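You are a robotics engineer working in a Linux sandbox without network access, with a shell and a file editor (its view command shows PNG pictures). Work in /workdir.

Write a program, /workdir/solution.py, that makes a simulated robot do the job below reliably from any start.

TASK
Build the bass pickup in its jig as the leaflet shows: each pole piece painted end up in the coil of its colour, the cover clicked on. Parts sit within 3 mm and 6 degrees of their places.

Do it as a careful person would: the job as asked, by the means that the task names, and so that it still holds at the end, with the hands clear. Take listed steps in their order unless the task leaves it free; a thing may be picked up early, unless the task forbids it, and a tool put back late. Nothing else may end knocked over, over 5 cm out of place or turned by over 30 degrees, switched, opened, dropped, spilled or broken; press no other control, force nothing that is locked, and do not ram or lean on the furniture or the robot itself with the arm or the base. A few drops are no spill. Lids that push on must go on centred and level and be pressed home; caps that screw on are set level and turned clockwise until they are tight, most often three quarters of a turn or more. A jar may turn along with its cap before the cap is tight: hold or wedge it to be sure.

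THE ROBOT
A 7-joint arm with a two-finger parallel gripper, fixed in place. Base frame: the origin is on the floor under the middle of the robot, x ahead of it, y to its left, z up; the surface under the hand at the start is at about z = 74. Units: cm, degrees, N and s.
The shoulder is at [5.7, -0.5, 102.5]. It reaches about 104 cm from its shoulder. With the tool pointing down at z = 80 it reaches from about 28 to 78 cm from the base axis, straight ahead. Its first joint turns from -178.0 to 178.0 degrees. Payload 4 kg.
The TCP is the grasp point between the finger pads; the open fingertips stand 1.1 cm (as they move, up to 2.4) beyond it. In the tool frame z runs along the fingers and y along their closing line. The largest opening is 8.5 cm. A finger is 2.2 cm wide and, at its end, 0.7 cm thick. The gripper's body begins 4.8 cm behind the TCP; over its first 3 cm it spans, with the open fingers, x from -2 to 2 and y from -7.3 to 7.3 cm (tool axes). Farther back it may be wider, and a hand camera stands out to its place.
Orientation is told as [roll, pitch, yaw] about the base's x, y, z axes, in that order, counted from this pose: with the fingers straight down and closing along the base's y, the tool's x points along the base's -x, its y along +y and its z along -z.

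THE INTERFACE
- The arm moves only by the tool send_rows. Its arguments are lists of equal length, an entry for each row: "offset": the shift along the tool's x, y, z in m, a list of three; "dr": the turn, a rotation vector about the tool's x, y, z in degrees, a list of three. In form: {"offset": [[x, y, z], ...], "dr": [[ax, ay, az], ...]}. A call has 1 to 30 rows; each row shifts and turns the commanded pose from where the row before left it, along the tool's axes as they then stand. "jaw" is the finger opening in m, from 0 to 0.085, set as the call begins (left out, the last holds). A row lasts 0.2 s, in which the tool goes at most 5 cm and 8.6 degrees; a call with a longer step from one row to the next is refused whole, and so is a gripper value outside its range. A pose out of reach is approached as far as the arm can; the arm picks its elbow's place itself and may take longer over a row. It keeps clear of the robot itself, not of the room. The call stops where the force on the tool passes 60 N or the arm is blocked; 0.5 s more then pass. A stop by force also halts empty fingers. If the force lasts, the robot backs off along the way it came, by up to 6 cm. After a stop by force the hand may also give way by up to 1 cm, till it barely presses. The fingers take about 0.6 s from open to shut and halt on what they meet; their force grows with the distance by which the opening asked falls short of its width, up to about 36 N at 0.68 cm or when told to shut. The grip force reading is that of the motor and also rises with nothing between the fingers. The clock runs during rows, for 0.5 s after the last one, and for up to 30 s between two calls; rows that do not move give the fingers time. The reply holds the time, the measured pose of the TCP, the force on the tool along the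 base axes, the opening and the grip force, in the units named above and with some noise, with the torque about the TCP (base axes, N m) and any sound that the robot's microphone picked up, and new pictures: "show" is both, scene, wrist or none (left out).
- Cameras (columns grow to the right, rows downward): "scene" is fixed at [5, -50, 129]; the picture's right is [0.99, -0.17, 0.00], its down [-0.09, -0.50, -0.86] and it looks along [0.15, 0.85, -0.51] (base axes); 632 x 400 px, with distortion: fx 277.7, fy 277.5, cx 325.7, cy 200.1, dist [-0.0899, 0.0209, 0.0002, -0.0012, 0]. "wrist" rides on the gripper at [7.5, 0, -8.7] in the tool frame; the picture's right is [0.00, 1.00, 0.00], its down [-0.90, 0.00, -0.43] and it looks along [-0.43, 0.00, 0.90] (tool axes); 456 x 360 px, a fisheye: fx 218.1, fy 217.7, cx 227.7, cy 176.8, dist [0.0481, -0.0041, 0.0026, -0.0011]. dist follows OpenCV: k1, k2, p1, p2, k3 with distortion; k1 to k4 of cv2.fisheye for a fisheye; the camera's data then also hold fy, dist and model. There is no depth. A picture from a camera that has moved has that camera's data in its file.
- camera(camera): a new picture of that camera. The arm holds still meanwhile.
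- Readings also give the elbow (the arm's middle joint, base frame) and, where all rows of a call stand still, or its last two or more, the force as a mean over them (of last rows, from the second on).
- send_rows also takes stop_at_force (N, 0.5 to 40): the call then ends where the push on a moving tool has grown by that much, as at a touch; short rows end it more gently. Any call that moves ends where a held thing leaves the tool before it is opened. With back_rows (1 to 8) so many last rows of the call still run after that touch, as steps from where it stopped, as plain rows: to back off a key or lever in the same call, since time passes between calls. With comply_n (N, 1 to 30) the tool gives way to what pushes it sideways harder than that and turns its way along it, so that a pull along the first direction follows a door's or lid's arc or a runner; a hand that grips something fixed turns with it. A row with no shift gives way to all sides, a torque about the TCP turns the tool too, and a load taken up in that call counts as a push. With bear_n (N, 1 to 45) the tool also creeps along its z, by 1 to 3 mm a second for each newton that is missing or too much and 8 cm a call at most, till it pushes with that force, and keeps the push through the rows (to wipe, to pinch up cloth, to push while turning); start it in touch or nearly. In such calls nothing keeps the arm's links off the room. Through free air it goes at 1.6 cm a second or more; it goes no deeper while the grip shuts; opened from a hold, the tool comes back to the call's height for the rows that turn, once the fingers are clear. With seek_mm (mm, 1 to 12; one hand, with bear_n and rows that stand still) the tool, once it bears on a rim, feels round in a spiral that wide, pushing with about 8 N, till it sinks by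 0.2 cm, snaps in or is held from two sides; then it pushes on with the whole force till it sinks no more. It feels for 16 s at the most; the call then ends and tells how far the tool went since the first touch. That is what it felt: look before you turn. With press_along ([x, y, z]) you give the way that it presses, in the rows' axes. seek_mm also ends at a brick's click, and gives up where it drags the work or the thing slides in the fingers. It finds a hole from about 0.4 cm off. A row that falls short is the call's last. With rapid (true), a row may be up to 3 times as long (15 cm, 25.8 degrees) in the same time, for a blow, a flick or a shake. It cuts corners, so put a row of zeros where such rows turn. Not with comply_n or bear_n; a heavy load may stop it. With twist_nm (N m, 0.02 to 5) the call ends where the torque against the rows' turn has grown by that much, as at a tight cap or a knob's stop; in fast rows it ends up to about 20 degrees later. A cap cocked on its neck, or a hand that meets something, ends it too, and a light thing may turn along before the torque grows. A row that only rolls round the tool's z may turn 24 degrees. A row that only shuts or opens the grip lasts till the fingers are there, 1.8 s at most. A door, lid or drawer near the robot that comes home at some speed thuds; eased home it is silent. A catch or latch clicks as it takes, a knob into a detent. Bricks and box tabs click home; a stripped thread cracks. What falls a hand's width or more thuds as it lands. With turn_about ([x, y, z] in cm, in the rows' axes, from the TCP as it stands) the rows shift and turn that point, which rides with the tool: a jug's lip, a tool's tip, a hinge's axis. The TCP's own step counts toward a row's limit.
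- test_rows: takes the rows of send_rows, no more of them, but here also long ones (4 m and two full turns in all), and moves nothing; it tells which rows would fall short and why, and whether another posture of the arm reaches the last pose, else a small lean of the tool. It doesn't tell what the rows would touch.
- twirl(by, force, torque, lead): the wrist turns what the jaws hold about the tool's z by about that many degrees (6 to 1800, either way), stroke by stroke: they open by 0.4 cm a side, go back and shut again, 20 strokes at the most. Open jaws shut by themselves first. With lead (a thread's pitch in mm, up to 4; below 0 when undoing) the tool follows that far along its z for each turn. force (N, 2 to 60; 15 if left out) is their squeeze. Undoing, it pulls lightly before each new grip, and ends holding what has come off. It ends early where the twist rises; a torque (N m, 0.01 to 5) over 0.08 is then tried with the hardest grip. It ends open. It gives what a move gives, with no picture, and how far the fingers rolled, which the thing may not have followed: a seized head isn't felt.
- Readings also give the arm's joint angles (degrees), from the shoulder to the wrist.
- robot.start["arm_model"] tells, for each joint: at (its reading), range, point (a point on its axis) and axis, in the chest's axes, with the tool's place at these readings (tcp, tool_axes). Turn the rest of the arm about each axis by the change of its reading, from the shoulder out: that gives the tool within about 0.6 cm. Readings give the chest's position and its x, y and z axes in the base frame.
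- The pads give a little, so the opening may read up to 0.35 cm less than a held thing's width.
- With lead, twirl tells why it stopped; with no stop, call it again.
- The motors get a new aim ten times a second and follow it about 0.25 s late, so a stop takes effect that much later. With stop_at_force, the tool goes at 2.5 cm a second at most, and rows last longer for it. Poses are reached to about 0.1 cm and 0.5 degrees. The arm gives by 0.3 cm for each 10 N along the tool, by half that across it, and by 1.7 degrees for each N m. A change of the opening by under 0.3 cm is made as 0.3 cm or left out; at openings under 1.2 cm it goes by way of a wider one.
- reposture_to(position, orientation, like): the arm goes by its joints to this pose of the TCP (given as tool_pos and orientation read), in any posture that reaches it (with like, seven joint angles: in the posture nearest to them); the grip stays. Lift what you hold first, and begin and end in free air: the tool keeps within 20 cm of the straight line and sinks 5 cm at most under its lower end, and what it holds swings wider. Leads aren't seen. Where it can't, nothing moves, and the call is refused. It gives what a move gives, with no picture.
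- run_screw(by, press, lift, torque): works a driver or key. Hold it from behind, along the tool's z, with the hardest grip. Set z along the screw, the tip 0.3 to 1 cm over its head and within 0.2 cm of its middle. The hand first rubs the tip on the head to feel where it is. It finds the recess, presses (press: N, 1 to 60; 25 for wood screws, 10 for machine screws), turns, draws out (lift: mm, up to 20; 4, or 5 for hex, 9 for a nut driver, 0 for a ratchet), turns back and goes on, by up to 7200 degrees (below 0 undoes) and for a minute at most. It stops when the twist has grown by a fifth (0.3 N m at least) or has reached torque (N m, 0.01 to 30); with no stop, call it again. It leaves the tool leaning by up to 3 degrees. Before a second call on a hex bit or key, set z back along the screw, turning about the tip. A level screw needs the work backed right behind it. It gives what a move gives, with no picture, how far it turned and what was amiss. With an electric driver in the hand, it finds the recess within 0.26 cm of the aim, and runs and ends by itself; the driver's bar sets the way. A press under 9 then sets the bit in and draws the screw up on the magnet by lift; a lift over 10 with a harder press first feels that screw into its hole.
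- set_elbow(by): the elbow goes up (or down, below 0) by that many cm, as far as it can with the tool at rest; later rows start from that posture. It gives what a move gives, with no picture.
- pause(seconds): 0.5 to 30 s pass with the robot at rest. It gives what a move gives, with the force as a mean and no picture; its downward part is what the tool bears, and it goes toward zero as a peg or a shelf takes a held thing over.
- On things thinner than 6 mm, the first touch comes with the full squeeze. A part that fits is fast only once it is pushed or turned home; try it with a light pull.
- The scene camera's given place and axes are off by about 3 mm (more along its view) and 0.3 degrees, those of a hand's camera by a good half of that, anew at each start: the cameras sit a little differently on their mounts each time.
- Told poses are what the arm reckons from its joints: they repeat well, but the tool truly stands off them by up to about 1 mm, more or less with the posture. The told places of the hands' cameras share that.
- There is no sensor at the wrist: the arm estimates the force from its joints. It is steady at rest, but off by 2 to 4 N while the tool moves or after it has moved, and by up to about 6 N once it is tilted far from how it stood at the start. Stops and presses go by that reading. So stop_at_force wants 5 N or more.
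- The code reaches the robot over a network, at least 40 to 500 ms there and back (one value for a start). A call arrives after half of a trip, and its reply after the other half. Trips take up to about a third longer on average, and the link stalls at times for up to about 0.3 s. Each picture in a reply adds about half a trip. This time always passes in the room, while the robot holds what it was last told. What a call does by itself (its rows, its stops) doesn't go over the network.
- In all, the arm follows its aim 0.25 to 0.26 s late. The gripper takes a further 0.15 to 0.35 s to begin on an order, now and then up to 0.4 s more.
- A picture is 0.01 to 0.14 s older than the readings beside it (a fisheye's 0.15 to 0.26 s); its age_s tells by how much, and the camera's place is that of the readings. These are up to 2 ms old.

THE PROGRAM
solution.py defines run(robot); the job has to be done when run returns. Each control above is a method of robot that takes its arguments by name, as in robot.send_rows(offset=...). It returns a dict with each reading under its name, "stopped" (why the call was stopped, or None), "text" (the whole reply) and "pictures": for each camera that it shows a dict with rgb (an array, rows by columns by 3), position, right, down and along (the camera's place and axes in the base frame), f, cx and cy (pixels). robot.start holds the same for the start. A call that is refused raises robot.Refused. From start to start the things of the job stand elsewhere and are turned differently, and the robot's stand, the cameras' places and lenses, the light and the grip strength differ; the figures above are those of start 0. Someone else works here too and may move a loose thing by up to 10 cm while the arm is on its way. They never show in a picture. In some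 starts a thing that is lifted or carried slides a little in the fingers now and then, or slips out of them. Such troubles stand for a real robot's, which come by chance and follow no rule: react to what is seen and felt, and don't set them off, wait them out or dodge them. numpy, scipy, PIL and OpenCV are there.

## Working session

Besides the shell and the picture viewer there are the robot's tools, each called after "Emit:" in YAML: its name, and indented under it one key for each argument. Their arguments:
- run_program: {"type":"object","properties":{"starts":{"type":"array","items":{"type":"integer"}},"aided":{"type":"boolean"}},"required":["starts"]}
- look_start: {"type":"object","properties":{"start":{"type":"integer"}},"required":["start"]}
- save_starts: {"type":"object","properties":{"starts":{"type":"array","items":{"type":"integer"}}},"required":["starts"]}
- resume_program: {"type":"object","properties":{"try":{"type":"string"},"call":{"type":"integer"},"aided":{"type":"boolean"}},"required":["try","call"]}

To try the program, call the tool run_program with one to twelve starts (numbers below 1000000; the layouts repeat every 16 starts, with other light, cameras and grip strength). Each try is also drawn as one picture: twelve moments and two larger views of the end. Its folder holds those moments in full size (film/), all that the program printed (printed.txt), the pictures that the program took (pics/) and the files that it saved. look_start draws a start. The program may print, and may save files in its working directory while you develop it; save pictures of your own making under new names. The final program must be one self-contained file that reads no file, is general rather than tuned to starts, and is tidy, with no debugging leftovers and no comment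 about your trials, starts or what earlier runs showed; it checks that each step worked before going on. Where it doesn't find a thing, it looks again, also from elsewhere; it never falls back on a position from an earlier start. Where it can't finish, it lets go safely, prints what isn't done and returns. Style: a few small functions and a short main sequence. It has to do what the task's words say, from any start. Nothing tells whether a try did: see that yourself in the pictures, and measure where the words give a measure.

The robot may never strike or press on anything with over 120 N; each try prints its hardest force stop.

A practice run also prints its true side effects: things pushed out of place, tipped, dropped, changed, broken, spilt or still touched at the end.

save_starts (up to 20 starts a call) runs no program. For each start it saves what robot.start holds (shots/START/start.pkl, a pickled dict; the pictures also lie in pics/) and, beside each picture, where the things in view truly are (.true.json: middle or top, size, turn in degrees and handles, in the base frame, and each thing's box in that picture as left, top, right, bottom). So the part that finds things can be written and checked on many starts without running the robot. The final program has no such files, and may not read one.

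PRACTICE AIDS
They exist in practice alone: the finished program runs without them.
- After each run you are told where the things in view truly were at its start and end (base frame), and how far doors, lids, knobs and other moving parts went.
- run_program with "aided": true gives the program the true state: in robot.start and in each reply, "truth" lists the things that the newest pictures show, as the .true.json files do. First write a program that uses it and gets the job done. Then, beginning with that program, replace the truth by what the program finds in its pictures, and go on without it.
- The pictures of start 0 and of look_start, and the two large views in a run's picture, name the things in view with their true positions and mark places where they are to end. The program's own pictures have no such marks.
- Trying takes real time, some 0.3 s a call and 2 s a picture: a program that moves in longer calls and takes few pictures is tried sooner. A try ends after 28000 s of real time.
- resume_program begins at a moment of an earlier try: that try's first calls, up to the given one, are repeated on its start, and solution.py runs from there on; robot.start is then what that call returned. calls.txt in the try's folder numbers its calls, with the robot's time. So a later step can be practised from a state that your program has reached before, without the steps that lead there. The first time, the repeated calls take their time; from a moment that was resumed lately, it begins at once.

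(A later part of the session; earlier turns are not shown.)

Emit:
run_program:
  starts: [16,17,18,19,20,21,22,23]
  aided: true

```text
start 16: the program ran to its end; ended at 49 s after 16 calls; force stops 0; side effects: none; picture: runs/008_start16/film.png
truly, at the start (base frame, cm): red pickup coil middle [64.3, -24.6, 75.5], turned -80.0 degrees; blue pickup coil middle [69.5, -27.5, 75.5], turned -86.0 degrees; pickup cover middle [75.5, -23.1, 75.6], turned -84.0 degrees
truly, at the end (base frame, cm): red pickup coil middle [64.3, -24.6, 75.5], turned -80.0 degrees; red tipped pole piece middle [68.1, 20.1, 75.8], turned -90.0 degrees; red tipped pole piece middle [68.1, 8.1, 75.8], turned -90.0 degrees; red tipped pole piece middle [74.1, 16.1, 75.8], turned -90.0 degrees; red tipped pole piece middle [74.1, 12.1, 75.8], turned -90.0 degrees; blue pickup coil middle [69.5, -27.5, 75.5], turned -86.0 degrees; blue tipped pole piece middle [68.1, 16.1, 75.8], turned -90.0 degrees; blue tipped pole piece middle [68.1, 12.1, 75.8], turned -90.0 degrees; blue tipped pole piece middle [74.1, 20.1, 75.8], turned -90.0 degrees; blue tipped pole piece middle [74.1, 8.1, 75.8], turned -90.0 degrees; pickup cover middle [75.5, -23.1, 75.6], turned -84.0 degrees; pole rack middle [71.1, 14.1, 74.7], turned -90.0 degrees; pickup base plate middle [71.0, -7.0, 77.2], turned -90.0 degrees; pickup jig middle [71.0, -7.0, 75.6], turned -90.0 degrees; t-shirt middle [69.8, 40.5, 75.1], its own corners (two of the hem, then the upper outer ends) [[85.5, 45.0, 74.9], [85.5, 35.8, 75.0], [75.3, 30.5, 75.0], [75.3, 50.6, 75.0]], the middle of its top edge [88.1, 40.5, 74.2], 29% lying open; pickup leaflet middle [96.7, -6.2, 87.3], turned -89.0 degrees

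start 17: the program ran to its end; ended at 51 s after 16 calls; force stops 0; side effects: none; picture: runs/008_start17/film.png
truly, at the start (base frame, cm): red pickup coil middle [60.1, -13.2, 75.1], turned 174.0 degrees; blue pickup coil middle [58.5, -21.3, 75.5], turned 35.0 degrees; pickup cover middle [73.4, -17.7, 75.6], turned -30.0 degrees; t-shirt middle [64.8, 45.5, 75.1], its own corners (two of the hem, then the upper outer ends) [[80.5, 50.1, 74.9], [80.5, 40.9, 75.0], [70.3, 35.5, 75.0], [70.3, 55.6, 75.0]], the middle of its top edge [83.1, 45.5, 74.2], 29% lying open; pole rack middle [66.3, 19.4, 74.7], turned -95.0 degrees
truly, at the end (base frame, cm): red pickup coil middle [60.1, -13.2, 75.1], turned 174.0 degrees; red tipped pole piece middle [63.8, 25.7, 75.8], turned -95.0 degrees; red tipped pole piece middle [62.7, 13.7, 75.8], turned -95.0 degrees; red tipped pole piece middle [69.4, 21.2, 75.8], turned -95.0 degrees; red tipped pole piece middle [69.1, 17.2, 75.8], turned -95.0 degrees; blue pickup coil middle [58.5, -21.3, 75.5], turned 35.0 degrees; blue tipped pole piece middle [63.5, 21.7, 75.8], turned -95.0 degrees; blue tipped pole piece middle [63.1, 17.7, 75.8], turned -95.0 degrees; blue tipped pole piece middle [69.8, 25.1, 75.8], turned -95.0 degrees; blue tipped pole piece middle [68.7, 13.2, 75.8], turned -95.0 degrees; pickup cover middle [73.4, -17.7, 75.6], turned -30.0 degrees; pole rack middle [66.3, 19.4, 74.7], turned -95.0 degrees; pickup base plate middle [66.0, -2.0, 77.2], turned -90.0 degrees; pickup jig middle [66.0, -2.0, 75.6], turned -90.0 degrees; t-shirt middle [64.8, 45.5, 75.1], its own corners (two of the hem, then the upper outer ends) [[80.5, 50.1, 74.9], [80.5, 40.9, 75.0], [70.3,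 35.5, 75.0], [70.3, 55.6, 75.0]], the middle of its top edge [83.1, 45.5, 74.2], 29% lying open; pickup leaflet middle [91.2, -4.1, 87.3], turned -93.0 degrees

start 18: the program ran to its end; ended at 51 s after 16 calls; force stops 0; side effects: none; picture: runs/008_start18/film.png
truly, at the start (base frame, cm): red pickup coil middle [54.9, -8.6, 75.1], turned -140.0 degrees; blue pickup coil middle [73.0, -16.9, 75.5], turned 139.0 degrees; blue tipped pole piece middle [69.0, 18.0, 75.8], turned -90.0 degrees; pickup cover middle [66.0, -9.3, 75.5], turned 179.0 degrees
truly, at the end (base frame, cm): red pickup coil middle [54.9, -8.6, 75.1], turned -140.0 degrees; red tipped pole piece middle [63.0, 30.0, 75.8], turned -90.0 degrees; red tipped pole piece middle [63.0, 18.0, 75.8], turned -90.0 degrees; red tipped pole piece middle [69.0, 26.0, 75.8], turned -90.0 degrees; red tipped pole piece middle [69.0, 22.0, 75.8], turned -90.0 degrees; blue pickup coil middle [73.0, -16.9, 75.5], turned 139.0 degrees; blue tipped pole piece middle [63.0, 26.0, 75.8], turned -90.0 degrees; blue tipped pole piece middle [63.0, 22.0, 75.8], turned -90.0 degrees; blue tipped pole piece middle [69.0, 30.0, 75.8], turned -90.0 degrees; blue tipped pole piece middle [69.0, 18.0, 75.8], turned -90.0 degrees; pickup cover middle [66.0, -9.3, 75.5], turned 179.0 degrees; pole rack middle [66.0, 24.0, 74.7], turned -90.0 degrees; pickup base plate middle [66.0, 3.0, 77.2], turned -90.0 degrees; pickup jig middle [66.0, 3.0, 75.6], turned -90.0 degrees; t-shirt middle [64.8, 50.5, 75.1], its own corners (two of the hem, then the upper outer ends) [[80.5, 55.1, 74.9], [80.5, 45.9, 75.0], [70.3, 40.5, 75.0], [70.3, 60.6, 75.0]], the middle of its top edge [83.1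, 50.5, 74.2], 29% lying open; pickup leaflet middle [90.8, 4.4, 87.3], turned -95.0 degrees

start 19: the program ran to its end; ended at 50 s after 16 calls; force stops 0; side effects: none; picture: runs/008_start19/film.png
truly, at the start (base frame, cm): red pickup coil middle [57.2, -8.8, 75.5], turned 115.0 degrees; red tipped pole piece middle [63.7, 36.1, 75.8], turned -94.0 degrees; red tipped pole piece middle [63.0, 24.1, 75.8], turned -94.0 degrees; red tipped pole piece middle [69.5, 31.7, 75.8], turned -94.0 degrees; blue pickup coil middle [66.5, -11.3, 75.5], turned -63.0 degrees; blue tipped pole piece middle [63.5, 32.1, 75.8], turned -94.0 degrees; blue tipped pole piece middle [63.2, 28.1, 75.8], turned -94.0 degrees; blue tipped pole piece middle [69.7, 35.7, 75.8], turned -94.0 degrees; pickup cover middle [75.1, -7.4, 75.6], turned 72.0 degrees
truly, at the end (base frame, cm): red pickup coil middle [57.2, -8.8, 75.5], turned 115.0 degrees; red tipped pole piece middle [63.7, 36.1, 75.8], turned -94.0 degrees; red tipped pole piece middle [63.0, 24.1, 75.8], turned -94.0 degrees; red tipped pole piece middle [69.5, 31.7, 75.8], turned -94.0 degrees; red tipped pole piece middle [69.2, 27.7, 75.8], turned -94.0 degrees; blue pickup coil middle [66.5, -11.3, 75.5], turned -63.0 degrees; blue tipped pole piece middle [63.5, 32.1, 75.8], turned -94.0 degrees; blue tipped pole piece middle [63.2, 28.1, 75.8], turned -94.0 degrees; blue tipped pole piece middle [69.7, 35.7, 75.8], turned -94.0 degrees; blue tipped pole piece middle [69.0, 23.7, 75.8], turned -94.0 degrees; pickup cover middle [75.1, -7.4, 75.6], turned 72.0 degrees; pole rack middle [66.3, 29.9, 74.7], turned -94.0 degrees; pickup base plate middle [66.0, 8.0, 77.2], turned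 -90.0 degrees; pickup jig middle [66.0, 8.0, 75.6], turned -90.0 degrees; t-shirt middle [64.8, 55.5, 75.1], its own corners (two of the hem, then the upper outer ends) [[80.5, 60.0, 74.9], [80.5, 50.8, 75.0], [70.3, 45.5, 75.0], [70.3, 65.6, 75.0]], the middle of its top edge [83.1, 55.5, 74.2], 29% lying open; pickup leaflet middle [90.6, 10.3, 87.3], turned -88.0 degrees

start 20: the program ran to its end; ended at 48 s after 16 calls; force stops 0; side effects: none; picture: runs/008_start20/film.png
truly, at the start (base frame, cm): red pickup coil middle [58.7, -30.0, 75.5], turned 125.0 degrees; red tipped pole piece middle [63.0, 20.0, 75.8], turned -90.0 degrees; red tipped pole piece middle [69.0, 16.0, 75.8], turned -90.0 degrees; blue pickup coil middle [54.4, -19.8, 75.3], turned -175.0 degrees; blue tipped pole piece middle [63.0, 16.0, 75.8], turned -90.0 degrees; blue tipped pole piece middle [63.0, 12.0, 75.8], turned -90.0 degrees; blue tipped pole piece middle [69.0, 20.0, 75.8], turned -90.0 degrees; pickup cover middle [71.3, -24.2, 75.6], turned 88.0 degrees; pickup base plate middle [66.0, -7.0, 77.2], turned -90.0 degrees; pickup jig middle [66.0, -7.0, 75.6], turned -90.0 degrees; pole rack middle [66.0, 14.0, 74.7], turned -90.0 degrees
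truly, at the end (base frame, cm): red pickup coil middle [58.7, -30.0, 75.5], turned 125.0 degrees; red tipped pole piece middle [63.0, 20.0, 75.8], turned -90.0 degrees; red tipped pole piece middle [63.0, 8.0, 75.8], turned -90.0 degrees; red tipped pole piece middle [69.0, 16.0, 75.8], turned -90.0 degrees; red tipped pole piece middle [69.0, 12.0, 75.8], turned -90.0 degrees; blue pickup coil middle [54.4, -19.8, 75.3], turned -175.0 degrees; blue tipped pole piece middle [63.0, 16.0, 75.8], turned -90.0 degrees; blue tipped pole piece middle [63.0, 12.0, 75.8], turned -90.0 degrees; blue tipped pole piece middle [69.0, 20.0, 75.8], turned -90.0 degrees; blue tipped pole piece middle [69.0, 8.0, 75.8], turned -90.0 degrees; pickup cover middle [71.3, -24.2, 75.6], turned 88.0 degrees; pole rack middle [66.0, 14.0, 74.7], turned -90.0 degrees; pickup base plate middle [66.0, -7.0, 77.2], turned -90.0 degrees; pickup jig middle [66.0, -7.0, 75.6], turned -90.0 degrees; t-shirt middle [64.8, 40.5, 75.1], its own corners (two of the hem, then the upper outer ends) [[80.5, 45.0, 74.9], [80.5, 35.8, 75.0], [70.3, 30.5, 75.0], [70.3, 50.6, 75.0]], the middle of its top edge [83.1, 40.5, 74.2], 29% lying open; pickup leaflet middle [89.6, -15.2, 87.3], turned -92.0 degrees

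start 21: the program ran to its end; ended at 52 s after 16 calls; force stops 0; side effects: none; picture: runs/008_start21/film.png
truly, at the start (base frame, cm): red pickup coil middle [63.5, -16.5, 75.5], turned -94.0 degrees; red tipped pole piece middle [69.1, 31.1, 75.8], turned -96.0 degrees; red tipped pole piece middle [67.9, 19.1, 75.8], turned -96.0 degrees; red tipped pole piece middle [74.7, 26.5, 75.8], turned -96.0 degrees; red tipped pole piece middle [74.3, 22.5, 75.8], turned -96.0 degrees; blue pickup coil middle [69.5, -17.5, 75.5], turned -86.0 degrees; blue tipped pole piece middle [68.7, 27.1, 75.8], turned -96.0 degrees; blue tipped pole piece middle [68.3, 23.1, 75.8], turned -96.0 degrees; blue tipped pole piece middle [75.1, 30.5, 75.8], turned -96.0 degrees; pickup cover middle [77.0, -17.0, 75.6], turned -95.0 degrees; coil board middle [71.0, -17.0, 74.4], turned -90.0 degrees
truly, at the end (base frame, cm): red pickup coil middle [63.5, -16.5, 75.5], turned -94.0 degrees; red tipped pole piece middle [69.1, 31.1, 75.8], turned -96.0 degrees; red tipped pole piece middle [67.9, 19.1, 75.8], turned -96.0 degrees; red tipped pole piece middle [74.7, 26.5, 75.8], turned -96.0 degrees; red tipped pole piece middle [74.3, 22.5, 75.8], turned -96.0 degrees; blue pickup coil middle [69.5, -17.5, 75.5], turned -86.0 degrees; blue tipped pole piece middle [68.7, 27.1, 75.8], turned -96.0 degrees; blue tipped pole piece middle [68.3, 23.1, 75.8], turned -96.0 degrees; blue tipped pole piece middle [75.1, 30.5, 75.8], turned -96.0 degrees; blue tipped pole piece middle [73.9, 18.5, 75.8], turned -96.0 degrees; pickup cover middle [77.0, -17.0, 75.6], turned -95.0 degrees; pole rack middle [71.5, 24.8, 74.7], turned -96.0 degrees; pickup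 base plate middle [71.0, 3.0, 77.2], turned -90.0 degrees; pickup jig middle [71.0, 3.0, 75.6], turned -90.0 degrees; t-shirt middle [69.8, 50.5, 75.1], its own corners (two of the hem, then the upper outer ends) [[85.5, 55.0, 74.9], [85.5, 45.8, 75.0], [75.3, 40.5, 75.0], [75.3, 60.6, 75.0]], the middle of its top edge [88.1, 50.5, 74.2], 29% lying open; pickup leaflet middle [94.7, 0.3, 87.3], turned -87.0 degrees

start 22: the program ran to its end; ended at 49 s after 16 calls; force stops 0; side effects: none; picture: runs/008_start22/film.png
truly, at the start (base frame, cm): red pickup coil middle [63.5, -31.5, 75.5], turned -94.0 degrees; blue pickup coil middle [69.5, -32.5, 75.5], turned -86.0 degrees; pickup cover middle [77.4, -35.1, 75.6], turned 60.0 degrees; pickup base plate middle [71.0, -12.0, 77.2], turned -90.0 degrees; pickup jig middle [71.0, -12.0, 75.6], turned -90.0 degrees
truly, at the end (base frame, cm): red pickup coil middle [63.5, -31.5, 75.5], turned -94.0 degrees; red tipped pole piece middle [68.0, 15.0, 75.8], turned -90.0 degrees; red tipped pole piece middle [68.0, 3.0, 75.8], turned -90.0 degrees; red tipped pole piece middle [74.0, 11.0, 75.8], turned -90.0 degrees; red tipped pole piece middle [74.0, 7.0, 75.8], turned -90.0 degrees; blue pickup coil middle [69.5, -32.5, 75.5], turned -86.0 degrees; blue tipped pole piece middle [68.0, 11.0, 75.8], turned -90.0 degrees; blue tipped pole piece middle [68.0, 7.0, 75.8], turned -90.0 degrees; blue tipped pole piece middle [74.0, 15.0, 75.8], turned -90.0 degrees; blue tipped pole piece middle [74.0, 3.0, 75.8], turned -90.0 degrees; pickup cover middle [77.4, -35.1, 75.6], turned 60.0 degrees; pole rack middle [71.0, 9.0, 74.7], turned -90.0 degrees; pickup base plate middle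 [71.0, -12.0, 77.2], turned -90.0 degrees; pickup jig middle [71.0, -12.0, 75.6], turned -90.0 degrees; t-shirt middle [69.8, 35.5, 75.1], its own corners (two of the hem, then the upper outer ends) [[85.5, 40.0, 74.9], [85.5, 30.8, 75.0], [75.3, 25.5, 75.0], [75.3, 45.6, 75.0]], the middle of its top edge [88.1, 35.5, 74.2], 29% lying open; pickup leaflet middle [93.5, -10.2, 87.3], turned -90.0 degrees

start 23: the program ran to its end; ended at 49 s after 16 calls; force stops 0; side effects: none; picture: runs/008_start23/film.png
truly, at the start (base frame, cm): red pickup coil middle [53.5, -31.5, 75.5], turned -94.0 degrees; red tipped pole piece middle [58.0, 15.0, 75.8], turned -90.0 degrees; red tipped pole piece middle [58.0, 3.0, 75.8], turned -90.0 degrees; red tipped pole piece middle [64.0, 11.0, 75.8], turned -90.0 degrees; blue pickup coil middle [59.5, -32.5, 75.5], turned -86.0 degrees; blue tipped pole piece middle [58.0, 11.0, 75.8], turned -90.0 degrees; blue tipped pole piece middle [58.0, 7.0, 75.8], turned -90.0 degrees; blue tipped pole piece middle [64.0, 15.0, 75.8], turned -90.0 degrees; pickup cover middle [67.0, -32.0, 75.6], turned -95.0 degrees; pole rack middle [61.0, 9.0, 74.7], turned -90.0 degrees; pickup base plate middle [61.0, -12.0, 77.2], turned -90.0 degrees; pickup jig middle [61.0, -12.0, 75.6], turned -90.0 degrees
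truly, at the end (base frame, cm): red pickup coil middle [53.5, -31.5, 75.5], turned -94.0 degrees; red tipped pole piece middle [58.0, 15.0, 75.8], turned -90.0 degrees; red tipped pole piece middle [58.0, 3.0, 75.8], turned -90.0 degrees; red tipped pole piece middle [64.0, 11.0, 75.8], turned -90.0 degrees; red tipped pole piece middle [64.0, 7.0, 75.8], turned -90.0 degrees; blue pickup coil middle [59.5, -32.5, 75.5], turned -86.0 degrees; blue tipped pole piece middle [58.0, 11.0, 75.8], turned -90.0 degrees; blue tipped pole piece middle [58.0, 7.0, 75.8], turned -90.0 degrees; blue tipped pole piece middle [64.0, 15.0, 75.8], turned -90.0 degrees; blue tipped pole piece middle [64.0, 3.0, 75.8], turned -90.0 degrees; pickup cover middle [67.0, -32.0, 75.6], turned -95.0 degrees; pole rack middle [61.0, 9.0, 74.7], turned -90.0 degrees; pickup base plate middle [61.0, -12.0, 77.2], turned -90.0 degrees; pickup jig middle [61.0, -12.0, 75.6], turned -90.0 degrees; t-shirt middle [59.8, 35.5, 75.1], its own corners (two of the hem, then the upper outer ends) [[75.5, 40.0, 74.9], [75.5, 30.8, 75.0], [65.3, 25.5, 75.0], [65.3, 45.6, 75.0]], the middle of its top edge [78.1, 35.5, 74.2], 29% lying open; pickup leaflet middle [84.8, -19.6, 87.3], turned -87.0 degrees
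```

Emit:
run_program:
  starts: [24,25,26,27,28,29,30,31]
  aided: true

```text
start 24: the program ran to its end; ended at 49 s after 16 calls; force stops 0; side effects: none; picture: runs/009_start24/film.png
truly, at the start (base frame, cm): red pickup coil middle [58.5, -16.5, 75.5], turned -94.0 degrees; red tipped pole piece middle [63.0, 30.0, 75.8], turned -90.0 degrees; red tipped pole piece middle [63.0, 18.0, 75.8], turned -90.0 degrees; red tipped pole piece middle [69.0, 26.0, 75.8], turned -90.0 degrees; red tipped pole piece middle [69.0, 22.0, 75.8], turned -90.0 degrees; blue pickup coil middle [64.5, -17.5, 75.5], turned -86.0 degrees; blue tipped pole piece middle [63.0, 26.0, 75.8], turned -90.0 degrees; blue tipped pole piece middle [63.0, 22.0, 75.8], turned -90.0 degrees; blue tipped pole piece middle [69.0, 30.0, 75.8], turned -90.0 degrees; blue tipped pole piece middle [69.0, 18.0, 75.8], turned -90.0 degrees; pickup cover middle [73.8, -15.3, 75.6], turned -83.0 degrees
truly, at the end (base frame, cm): red pickup coil middle [58.5, -16.5, 75.5], turned -94.0 degrees; red tipped pole piece middle [63.0, 30.0, 75.8], turned -90.0 degrees; red tipped pole piece middle [63.0, 18.0, 75.8], turned -90.0 degrees; red tipped pole piece middle [69.0, 26.0, 75.8], turned -90.0 degrees; red tipped pole piece middle [69.0, 22.0, 75.8], turned -90.0 degrees; blue pickup coil middle [64.5, -17.5, 75.5], turned -86.0 degrees; blue tipped pole piece middle [63.0, 26.0, 75.8], turned -90.0 degrees; blue tipped pole piece middle [63.0, 22.0, 75.8], turned -90.0 degrees; blue tipped pole piece middle [69.0, 30.0, 75.8], turned -90.0 degrees; blue tipped pole piece middle [69.0, 18.0, 75.8], turned -90.0 degrees; pickup cover middle [73.8, -15.3,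 75.6], turned -83.0 degrees; pole rack middle [66.0, 24.0, 74.7], turned -90.0 degrees; pickup base plate middle [66.0, 3.0, 77.2], turned -90.0 degrees; pickup jig middle [66.0, 3.0, 75.6], turned -90.0 degrees; t-shirt middle [64.8, 50.5, 75.1], its own corners (two of the hem, then the upper outer ends) [[80.5, 55.1, 74.9], [80.5, 45.9, 75.0], [70.3, 40.5, 75.0], [70.3, 60.6, 75.0]], the middle of its top edge [83.1, 50.5, 74.2], 29% lying open; pickup leaflet middle [91.2, 1.1, 87.3], turned -89.0 degrees

start 25: the program ran to its end; ended at 51 s after 16 calls; force stops 0; side effects: none; picture: runs/009_start25/film.png
truly, at the start (base frame, cm): red pickup coil middle [54.2, -22.8, 75.5], turned 26.0 degrees; red tipped pole piece middle [58.0, 25.0, 75.8], turned -90.0 degrees; red tipped pole piece middle [58.0, 13.0, 75.8], turned -90.0 degrees; red tipped pole piece middle [64.0, 21.0, 75.8], turned -90.0 degrees; blue pickup coil middle [60.9, -13.7, 75.2], turned -10.0 degrees; blue tipped pole piece middle [58.0, 21.0, 75.8], turned -90.0 degrees; blue tipped pole piece middle [58.0, 17.0, 75.8], turned -90.0 degrees; blue tipped pole piece middle [64.0, 25.0, 75.8], turned -90.0 degrees; pickup cover middle [67.1, -24.9, 75.6], turned -49.0 degrees; coil board middle [61.0, -22.0, 74.4], turned -90.0 degrees
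truly, at the end (base frame, cm): red pickup coil middle [54.2, -22.8, 75.5], turned 26.0 degrees; red tipped pole piece middle [58.0, 25.0, 75.8], turned -90.0 degrees; red tipped pole piece middle [58.0, 13.0, 75.8], turned -90.0 degrees; red tipped pole piece middle [64.0, 21.0, 75.8], turned -90.0 degrees; red tipped pole piece middle [64.0, 17.0, 75.8], turned -90.0 degrees; blue pickup coil middle [60.9, -13.7, 75.2], turned -10.0 degrees; blue tipped pole piece middle [58.0, 21.0, 75.8], turned -90.0 degrees; blue tipped pole piece middle [58.0, 17.0, 75.8], turned -90.0 degrees; blue tipped pole piece middle [64.0, 25.0, 75.8], turned -90.0 degrees; blue tipped pole piece middle [64.0, 13.0, 75.8], turned -90.0 degrees; pickup cover middle [67.1, -24.9, 75.6], turned -49.0 degrees; pole rack middle [61.0, 19.0, 74.7], turned -90.0 degrees; pickup base plate middle [61.0, -2.0, 77.2], turned -90.0 degrees; pickup jig middle [61.0, -2.0, 75.6], turned -90.0 degrees; t-shirt middle [59.8, 45.5, 75.1], its own corners (two of the hem, then the upper outer ends) [[75.5, 50.0, 74.9], [75.5, 40.8, 75.0], [65.3, 35.5, 75.0], [65.3, 55.6, 75.0]], the middle of its top edge [78.1, 45.5, 74.2], 29% lying open; pickup leaflet middle [85.3, -7.9, 87.3], turned -84.0 degrees

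start 26: the program ran to its end; ended at 54 s after 16 calls; force stops 0; side effects: none; picture: runs/009_start26/film.png
truly, at the start (base frame, cm): red pickup coil middle [54.7, -15.0, 75.4], turned -161.0 degrees; red tipped pole piece middle [63.0, 25.0, 75.8], turned -90.0 degrees; red tipped pole piece middle [63.0, 13.0, 75.8], turned -90.0 degrees; red tipped pole piece middle [69.0, 21.0, 75.8], turned -90.0 degrees; red tipped pole piece middle [69.0, 17.0, 75.8], turned -90.0 degrees; blue pickup coil middle [66.4, -13.6, 75.2], turned 160.0 degrees; blue tipped pole piece middle [63.0, 21.0, 75.8], turned -90.0 degrees; blue tipped pole piece middle [63.0, 17.0, 75.8], turned -90.0 degrees; blue tipped pole piece middle [69.0, 25.0, 75.8], turned -90.0 degrees; blue tipped pole piece middle [69.0, 13.0, 75.8], turned -90.0 degrees; pickup cover middle [73.7, -25.1, 75.6], turned -87.0 degrees; coil board middle [66.0, -22.0, 74.4], turned -90.0 degrees; pickup base plate middle [66.0, -2.0, 77.2], turned -90.0 degrees; pickup jig middle [66.0, -2.0, 75.6], turned -90.0 degrees
truly, at the end (base frame, cm): red pickup coil middle [54.7, -15.0, 75.4], turned -161.0 degrees; red tipped pole piece middle [63.0, 25.0, 75.8], turned -90.0 degrees; red tipped pole piece middle [63.0, 13.0, 75.8], turned -90.0 degrees; red tipped pole piece middle [69.0, 21.0, 75.8], turned -90.0 degrees; red tipped pole piece middle [69.0, 17.0, 75.8], turned -90.0 degrees; blue pickup coil middle [66.4, -13.6, 75.2], turned 160.0 degrees; blue tipped pole piece middle [63.0, 21.0, 75.8], turned -90.0 degrees; blue tipped pole piece middle [63.0, 17.0, 75.8], turned -90.0 degrees; blue tipped pole piece middle [69.0, 25.0, 75.8], turned -90.0 degrees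; blue tipped pole piece middle [69.0, 13.0, 75.8], turned -90.0 degrees; pickup cover middle [73.7, -25.1, 75.6], turned -87.0 degrees; pole rack middle [66.0, 19.0, 74.7], turned -90.0 degrees; pickup base plate middle [66.0, -2.0, 77.2], turned -90.0 degrees; pickup jig middle [66.0, -2.0, 75.6], turned -90.0 degrees; t-shirt middle [64.8, 45.5, 75.1], its own corners (two of the hem, then the upper outer ends) [[80.5, 50.0, 74.9], [80.5, 40.8, 75.0], [70.3, 35.5, 75.0], [70.3, 55.6, 75.0]], the middle of its top edge [83.1, 45.5, 74.2], 29% lying open; pickup leaflet middle [90.7, -4.0, 87.3], turned -85.0 degrees

start 27: the program ran to its end; ended at 48 s after 16 calls; force stops 0; side effects: none; picture: runs/009_start27/film.png
truly, at the start (base frame, cm): red pickup coil middle [53.5, -26.5, 75.5], turned -94.0 degrees; blue pickup coil middle [58.3, -20.5, 75.5], turned -101.0 degrees; pickup cover middle [66.6, -22.4, 75.6], turned -123.0 degrees; pole rack middle [60.8, 14.5, 74.7], turned -93.0 degrees; t-shirt middle [59.8, 40.5, 75.1], its own corners (two of the hem, then the upper outer ends) [[75.5, 45.0, 74.9], [75.5, 35.8, 75.0], [65.3, 30.5, 75.0], [65.3, 50.6, 75.0]], the middle of its top edge [78.1, 40.5, 74.2], 29% lying open
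truly, at the end (base frame, cm): red pickup coil middle [53.5, -26.5, 75.5], turned -94.0 degrees; red tipped pole piece middle [58.1, 20.7, 75.8], turned -93.0 degrees; red tipped pole piece middle [57.5, 8.7, 75.8], turned -93.0 degrees; red tipped pole piece middle [63.9, 16.3, 75.8], turned -93.0 degrees; red tipped pole piece middle [63.7, 12.4, 75.8], turned -93.0 degrees; blue pickup coil middle [58.3, -20.5, 75.5], turned -101.0 degrees; blue tipped pole piece middle [57.9, 16.7, 75.8], turned -93.0 degrees; blue tipped pole piece middle [57.7, 12.7, 75.8], turned -93.0 degrees; blue tipped pole piece middle [64.1, 20.3, 75.8], turned -93.0 degrees; blue tipped pole piece middle [63.5, 8.4, 75.8], turned -93.0 degrees; pickup cover middle [66.6, -22.4, 75.6], turned -123.0 degrees; pole rack middle [60.8, 14.5, 74.7], turned -93.0 degrees; pickup base plate middle [61.0, -7.0, 77.2], turned -90.0 degrees; pickup jig middle [61.0, -7.0, 75.6], turned -90.0 degrees; t-shirt middle [59.8, 40.5, 75.1], its own corners (two of the hem, then the upper outer ends) [[75.5, 45.0, 74.9], [75.5, 35.8, 75.0], [65.3, 30.5, 75.0], [65.3, 50.6, 75.0]], the middle of its top edge [78.1, 40.5, 74.2], 29% lying open; pickup leaflet middle [84.4, -15.0, 87.3], turned -89.0 degrees

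start 28: the program ran to its end; ended at 50 s after 16 calls; force stops 0; side effects: none; picture: runs/009_start28/film.png
truly, at the start (base frame, cm): red pickup coil middle [63.5, -26.5, 75.5], turned -94.0 degrees; blue pickup coil middle [69.5, -27.5, 75.5], turned -86.0 degrees; pickup cover middle [79.8, -25.2, 75.6], turned 95.0 degrees; pole rack middle [71.0, 14.0, 74.7], turned -90.0 degrees; t-shirt middle [69.8, 40.5, 75.1], its own corners (two of the hem, then the upper outer ends) [[85.5, 45.0, 74.9], [85.5, 35.8, 75.0], [75.3, 30.5, 75.0], [75.3, 50.6, 75.0]], the middle of its top edge [88.1, 40.5, 74.2], 29% lying open; pickup base plate middle [71.0, -7.0, 77.2], turned -90.0 degrees; pickup jig middle [71.0, -7.0, 75.6], turned -90.0 degrees
truly, at the end (base frame, cm): red pickup coil middle [63.5, -26.5, 75.5], turned -94.0 degrees; red tipped pole piece middle [68.0, 20.0, 75.8], turned -90.0 degrees; red tipped pole piece middle [68.0, 8.0, 75.8], turned -90.0 degrees; red tipped pole piece middle [74.0, 16.0, 75.8], turned -90.0 degrees; red tipped pole piece middle [74.0, 12.0, 75.8], turned -90.0 degrees; blue pickup coil middle [69.5, -27.5, 75.5], turned -86.0 degrees; blue tipped pole piece middle [68.0, 16.0, 75.8], turned -90.0 degrees; blue tipped pole piece middle [68.0, 12.0, 75.8], turned -90.0 degrees; blue tipped pole piece middle [74.0, 20.0, 75.8], turned -90.0 degrees; blue tipped pole piece middle [74.0, 8.0, 75.8], turned -90.0 degrees; pickup cover middle [79.8, -25.2, 75.6], turned 95.0 degrees; pole rack middle [71.0, 14.0, 74.7], turned -90.0 degrees; pickup base plate middle [71.0, -7.0, 77.2], turned -90.0 degrees; pickup jig middle [71.0, -7.0, 75.6], turned -90.0 degrees; t-shirt middle [69.8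, 40.5, 75.1], its own corners (two of the hem, then the upper outer ends) [[85.5, 45.0, 74.9], [85.5, 35.8, 75.0], [75.3, 30.5, 75.0], [75.3, 50.6, 75.0]], the middle of its top edge [88.1, 40.5, 74.2], 29% lying open; pickup leaflet middle [96.0, -9.5, 87.3], turned -90.0 degrees

start 29: the program ran to its end; ended at 47 s after 16 calls; force stops 0; side effects: none; picture: runs/009_start29/film.png
truly, at the start (base frame, cm): red pickup coil middle [54.9, -10.4, 75.4], turned -158.0 degrees; blue pickup coil middle [64.5, -17.5, 75.5], turned -86.0 degrees; pickup cover middle [73.9, -14.8, 75.6], turned -124.0 degrees; pole rack middle [66.0, 24.6, 74.7], turned -92.0 degrees; t-shirt middle [64.8, 50.5, 75.1], its own corners (two of the hem, then the upper outer ends) [[80.5, 55.0, 74.9], [80.5, 45.8, 75.0], [70.3, 40.5, 75.0], [70.3, 60.6, 75.0]], the middle of its top edge [83.1, 50.5, 74.2], 29% lying open; pickup base plate middle [66.0, 3.0, 77.2], turned -90.0 degrees; pickup jig middle [66.0, 3.0, 75.6], turned -90.0 degrees
truly, at the end (base frame, cm): red pickup coil middle [54.9, -10.4, 75.4], turned -158.0 degrees; red tipped pole piece middle [63.2, 30.7, 75.8], turned -92.0 degrees; red tipped pole piece middle [62.8, 18.7, 75.8], turned -92.0 degrees; red tipped pole piece middle [69.1, 26.5, 75.8], turned -92.0 degrees; red tipped pole piece middle [68.9, 22.5, 75.8], turned -92.0 degrees; blue pickup coil middle [64.5, -17.5, 75.5], turned -86.0 degrees; blue tipped pole piece middle [63.1, 26.7, 75.8], turned -92.0 degrees; blue tipped pole piece middle [62.9, 22.7, 75.8], turned -92.0 degrees; blue tipped pole piece middle [69.2, 30.5, 75.8], turned -92.0 degrees; blue tipped pole piece middle [68.8, 18.5, 75.8],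 turned -92.0 degrees; pickup cover middle [73.9, -14.8, 75.6], turned -124.0 degrees; pole rack middle [66.0, 24.6, 74.7], turned -92.0 degrees; pickup base plate middle [66.0, 3.0, 77.2], turned -90.0 degrees; pickup jig middle [66.0, 3.0, 75.6], turned -90.0 degrees; t-shirt middle [64.8, 50.5, 75.1], its own corners (two of the hem, then the upper outer ends) [[80.5, 55.0, 74.9], [80.5, 45.8, 75.0], [70.3, 40.5, 75.0], [70.3, 60.6, 75.0]], the middle of its top edge [83.1, 50.5, 74.2], 29% lying open; pickup leaflet middle [90.3, 8.8, 87.3], turned -91.0 degrees

start 30: the program ran to its end; ended at 46 s after 16 calls; force stops 0; side effects: none; picture: runs/009_start30/film.png
truly, at the start (base frame, cm): red pickup coil middle [52.9, -26.8, 75.5], turned -91.0 degrees; blue pickup coil middle [59.2, -21.2, 75.5], turned 98.0 degrees; pickup cover middle [66.8, -29.0, 75.6], turned 1.0 degrees; t-shirt middle [59.8, 40.5, 75.1], its own corners (two of the hem, then the upper outer ends) [[75.5, 45.0, 74.9], [75.5, 35.8, 75.0], [65.3, 30.5, 75.0], [65.3, 50.6, 75.0]], the middle of its top edge [78.1, 40.5, 74.2], 29% lying open; pole rack middle [61.0, 14.0, 74.7], turned -90.0 degrees
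truly, at the end (base frame, cm): red pickup coil middle [52.9, -26.8, 75.5], turned -91.0 degrees; red tipped pole piece middle [58.0, 20.0, 75.8], turned -90.0 degrees; red tipped pole piece middle [58.0, 8.0, 75.8], turned -90.0 degrees; red tipped pole piece middle [64.0, 16.0, 75.8], turned -90.0 degrees; red tipped pole piece middle [64.0, 12.0, 75.8], turned -90.0 degrees; blue pickup coil middle [59.2, -21.2, 75.5], turned 98.0 degrees; blue tipped pole piece middle [58.0, 16.0, 75.8], turned -90.0 degrees; blue tipped pole piece middle [58.0, 12.0, 75.8], turned -90.0 degrees; blue tipped pole piece middle [64.0, 20.0, 75.8], turned -90.0 degrees; blue tipped pole piece middle [64.0, 8.0, 75.8], turned -90.0 degrees; pickup cover middle [66.8, -29.0, 75.6], turned 1.0 degrees; pole rack middle [61.0, 14.0, 74.7], turned -90.0 degrees; pickup base plate middle [61.0, -7.0, 77.2], turned -90.0 degrees; pickup jig middle [61.0, -7.0, 75.6], turned -90.0 degrees; t-shirt middle [59.8, 40.5, 75.1], its own corners (two of the hem, then the upper outer ends) [[75.5, 45.0, 74.9], [75.5, 35.8, 75.0], [65.3, 30.5, 75.0], [65.3, 50.6, 75.0]], the middle of its top edge [78.1, 40.5, 74.2], 29% lying open; pickup leaflet middle [84.8, -16.8, 87.3], turned -87.0 degrees

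start 31: the program ran to its end; ended at 48 s after 16 calls; force stops 0; side effects: none; picture: runs/009_start31/film.png
truly, at the start (base frame, cm): red pickup coil middle [52.2, -15.6, 75.5], turned 82.0 degrees; blue pickup coil middle [59.5, -12.5, 75.5], turned -86.0 degrees; pickup cover middle [69.6, -12.9, 75.6], turned 98.0 degrees; pickup base plate middle [61.0, 8.0, 77.2], turned -90.0 degrees; pickup jig middle [61.0, 8.0, 75.6], turned -90.0 degrees
truly, at the end (base frame, cm): red pickup coil middle [52.2, -15.6, 75.5], turned 82.0 degrees; red tipped pole piece middle [58.0, 35.0, 75.8], turned -90.0 degrees; red tipped pole piece middle [58.0, 23.0, 75.8], turned -90.0 degrees; red tipped pole piece middle [64.0, 31.0, 75.8], turned -90.0 degrees; red tipped pole piece middle [64.0, 27.0, 75.8], turned -90.0 degrees; blue pickup coil middle [59.5, -12.5, 75.5], turned -86.0 degrees; blue tipped pole piece middle [58.0, 31.0, 75.8], turned -90.0 degrees; blue tipped pole piece middle [58.0, 27.0, 75.8], turned -90.0 degrees; blue tipped pole piece middle [64.0, 35.0, 75.8], turned -90.0 degrees; blue tipped pole piece middle [64.0, 23.0, 75.8], turned -90.0 degrees; pickup cover middle [69.6, -12.9, 75.6], turned 98.0 degrees; pole rack middle [61.0, 29.0, 74.7], turned -90.0 degrees; pickup base plate middle [61.0, 8.0, 77.2], turned -90.0 degrees; pickup jig middle [61.0, 8.0, 75.6], turned -90.0 degrees; t-shirt middle [59.8, 55.5, 75.1], its own corners (two of the hem, then the upper outer ends) [[75.5, 60.0, 74.9], [75.5, 50.8, 75.0], [65.3, 45.5, 75.0], [65.3, 65.6, 75.0]], the middle of its top edge [78.1, 55.5, 74.2], 29% lying open; pickup leaflet middle [85.5, 5.1, 87.3], turned -93.0 degrees
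```

```bash
cd /workdir; ls; ls dev runs; cat dev/core.py; cat dev/vis.py
```

```text
dev
pics
runs
shots
solution.py
start0
dev:
base.py
core.py
mont.py
showlog.py
vis.py

runs:
002_start1
003_start7
004_start7
005_start7
006_start7
007_start7
008_start16
008_start17
008_start18
008_start19
008_start20
008_start21
008_start22
008_start23
009_start24
009_start25
009_start26
009_start27
009_start28
009_start29
009_start30
009_start31
import pickle
import cv2
import numpy as np
from scipy.ndimage import gaussian_filter1d, map_coordinates
from scipy.optimize import least_squares
from scipy.spatial.transform import Rotation

UP = np.array([0., 0., 1.])
DOWN_TOOL = np.diag([-1., 1., -1.])

def frame(place=(0, 0, 0), turn=(0, 0, 0)):
    T = np.eye(4)
    T[:3, :3] = Rotation.from_rotvec(turn, degrees=True).as_matrix() if np.ndim(turn) == 1 else turn
    T[:3, 3] = place
    return T
def apply(T, points): return np.asarray(points, float) @ T[:3, :3].T + T[:3, 3]
def turn_of(T): return Rotation.from_matrix(T[:3, :3]).as_rotvec(degrees=True)
inv = np.linalg.inv
def hand(place, yaw, lean=(0, 0)):
    return frame(place, (lean[1], -lean[0], 0)) @ frame(turn=(0, 0, yaw)) @ frame(turn=DOWN_TOOL)
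def yaw_and_lean(T):
    z = T[:3, 2]
    lean = z[:2] / max(np.hypot(*z[:2]), 1e-9) * np.degrees(np.arctan2(np.hypot(*z[:2]), -z[2]))
    return turn_of(inv(hand((0, 0, 0), 0, lean)) @ T)[2] * -1 % 360, lean
def tip_depth(w): return np.sqrt(5.715 ** 2 - (w / 2 - .6) ** 2) - 3.275

class Arm:
    def __init__(self, robot):
        self.robot = robot; self.log = []
        self.read(robot.start)
        self.aim = self.pose.copy()
        self.yaw = yaw_and_lean(self.aim)[0]
        self.yaw += 360 * round((180 + robot.start['joint angles'][6] - self.yaw) / 360)
    def read(self, r):
        self.reply = r; self.log.append(r)
        self.pose = frame(r['tool_pos'], Rotation.from_euler('xyz', r['orientation'], degrees=True).as_matrix() @ DOWN_TOOL)
    def move(self, goal, step=4., rest=0, tag='', **options):
        yaw, lean = yaw_and_lean(goal)
        a = np.r_[self.aim[:3, 3], self.yaw, yaw_and_lean(self.aim)[1]]
        b = np.r_[goal[:3, 3], yaw, lean]
        n = int(max(np.linalg.norm((b - a)[:3]) / step, np.linalg.norm((b - a)[3:]) / 7)) + 1
        path = [a + (b - a) * min(k / n, 1) for k in range(1, n + rest + 1)]
        while path:
            chunk, path = path[:30], path[30:]
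            poses = [self.aim] + [hand(v[:3], v[3], v[4:]) for v in chunk]
            rows = [inv(p) @ q for p, q in zip(poses, poses[1:])]
            o = {k: v for k, v in options.items() if k != 'show' or not path}
            self.read(self.robot.send_rows(offset=[(r[:3, 3] / 100).tolist() for r in rows], dr=[turn_of(r).tolist() for r in rows], **o))
            self.aim, self.yaw = poses[-1], chunk[-1][3]
            if self.reply['stopped'] or 'bear_n' in options:
                self.aim = self.pose.copy(); self.yaw = yaw_and_lean(self.aim)[0]
                break
        r = self.reply
        extra = [l for l in r['text'].split('\n') if l.split(':')[0] not in ('time','tool_pos','orientation','ft_force','mean force','moment','width','finger_force','joint angles','elbow',"joints allow a turn about the tool's z of",'chest position','chest axes')]
        print(len(self.log)-1, tag, r['tool_pos'], 'err', np.round(self.pose[:3,3]-goal[:3,3],2), 'F', r['ft_force'], 'w', r['width'], r['finger_force'], 't', r['time'], [e[:150] for e in extra], {k:v for k,v in r.items() if 'sound' in k})
        return r
import numpy as np, cv2, json, pickle
from PIL import Image
from scipy.spatial.transform import Rotation as Rot
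def load(path):
    d=json.load(open(path.replace('.png','.json')))
    d={k:(np.array(v) if isinstance(v,list) else v) for k,v in d.items()}
    d['rgb']=np.array(Image.open(path).convert('RGB'))
    return d
def camT(p):
    T=np.eye(4); T[:3,:3]=Rot.from_matrix(np.c_[p['right'],p['down'],p['along']]).as_matrix(); T[:3,3]=p['position']; return T
def proj(p,X,T=None):
    T=camT(p) if T is None else T
    c=(np.asarray(X,float)-T[:3,3])@T[:3,:3]
    r=np.hypot(c[...,0],c[...,1])+1e-12; th=np.arctan2(r,c[...,2]); k=p['dist']; t2=th*th
    d=th*(1+t2*(k[0]+t2*(k[1]+t2*(k[2]+t2*k[3]))))/r
    return np.stack([p['f']*d*c[...,0]+p['cx'],p['fy']*d*c[...,1]+p['cy']],-1)
def ortho(p,c,z,half,res,T=None):
    xs=c[0]+np.arange(half[0],-half[0],-res); ys=c[1]+np.arange(half[1],-half[1],-res)
    X=np.stack(np.broadcast_arrays(xs[:,None],ys[None],z),-1)
    uv=proj(p,X,T).astype(np.float32)
    return cv2.remap(p['rgb'],uv[...,0],uv[...,1],cv2.INTER_CUBIC)
def grid(im,res,step=1.0):
    im=im.copy(); h,w=im.shape[:2]; n=int(round(step/res))
    for i in range((h//2)%n,h,n): im[i,::4]=(255,255,0)
    for j in range((w//2)%n,w,n): im[::4,j]=(255,255,0)
    return im

from scipy.optimize import least_squares
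from scipy.ndimage import map_coordinates, gaussian_filter, gaussian_filter1d
def pose(v):
    T=np.eye(4); T[:3,:3]=Rot.from_rotvec(v[3:6],degrees=True).as_matrix(); T[:3,3]=v[:3]; return T
def ap(T,X): return np.asarray(X,float)@T[:3,:3].T+T[:3,3]
def ring(c,r,n=24):
    a=np.arange(n)*2*np.pi/n; d=np.c_[np.cos(a),np.sin(a),0*a]
    return np.asarray(c)+r*d, d
def edges(p,feat,T,X,N,reach=3.):
    """feature falls along N"""
    uv=proj(p,X,T); tan=proj(p,X+0.01*np.cross([0,0,1],N),T)-uv
    n=np.c_[tan[:,1],-tan[:,0]]; n/=np.linalg.norm(n,axis=1)[:,None]
    n*=np.sign(((proj(p,X+0.01*N,T)-uv)*n).sum(1))[:,None]
    s=np.arange(-reach,reach+.01,.25)
    q=uv[:,None]+s[None,:,None]*n[:,None]
    prof=map_coordinates(feat,[q[...,1],q[...,0]],order=3,mode='nearest')
    g=-gaussian_filter1d(prof,2.5,axis=1,order=1,mode='nearest')*4
    k=np.clip(g.argmax(1),1,len(s)-2); i=np.arange(len(k))
    a,b,c=g[i,k-1],g[i,k],g[i,k+1]
    d=s[k]+.25*np.clip(.5*(a-c)/np.minimum(a-2*b+c,-1e-9),-1,1)
    return uv+d[:,None]*n,n,b
def feature(p,kind):
    r,g,b=np.moveaxis(p['rgb'].astype(float),-1,0)
    return {'red':r-g,'blue':b-r,'R':r,'B':b,'lum':(r+g)/2,'gold':(r+g)/2-b}[kind]
def logs(run):
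    L=pickle.load(open(f'/workdir/runs/{run}/log.pkl','rb')); return L
```

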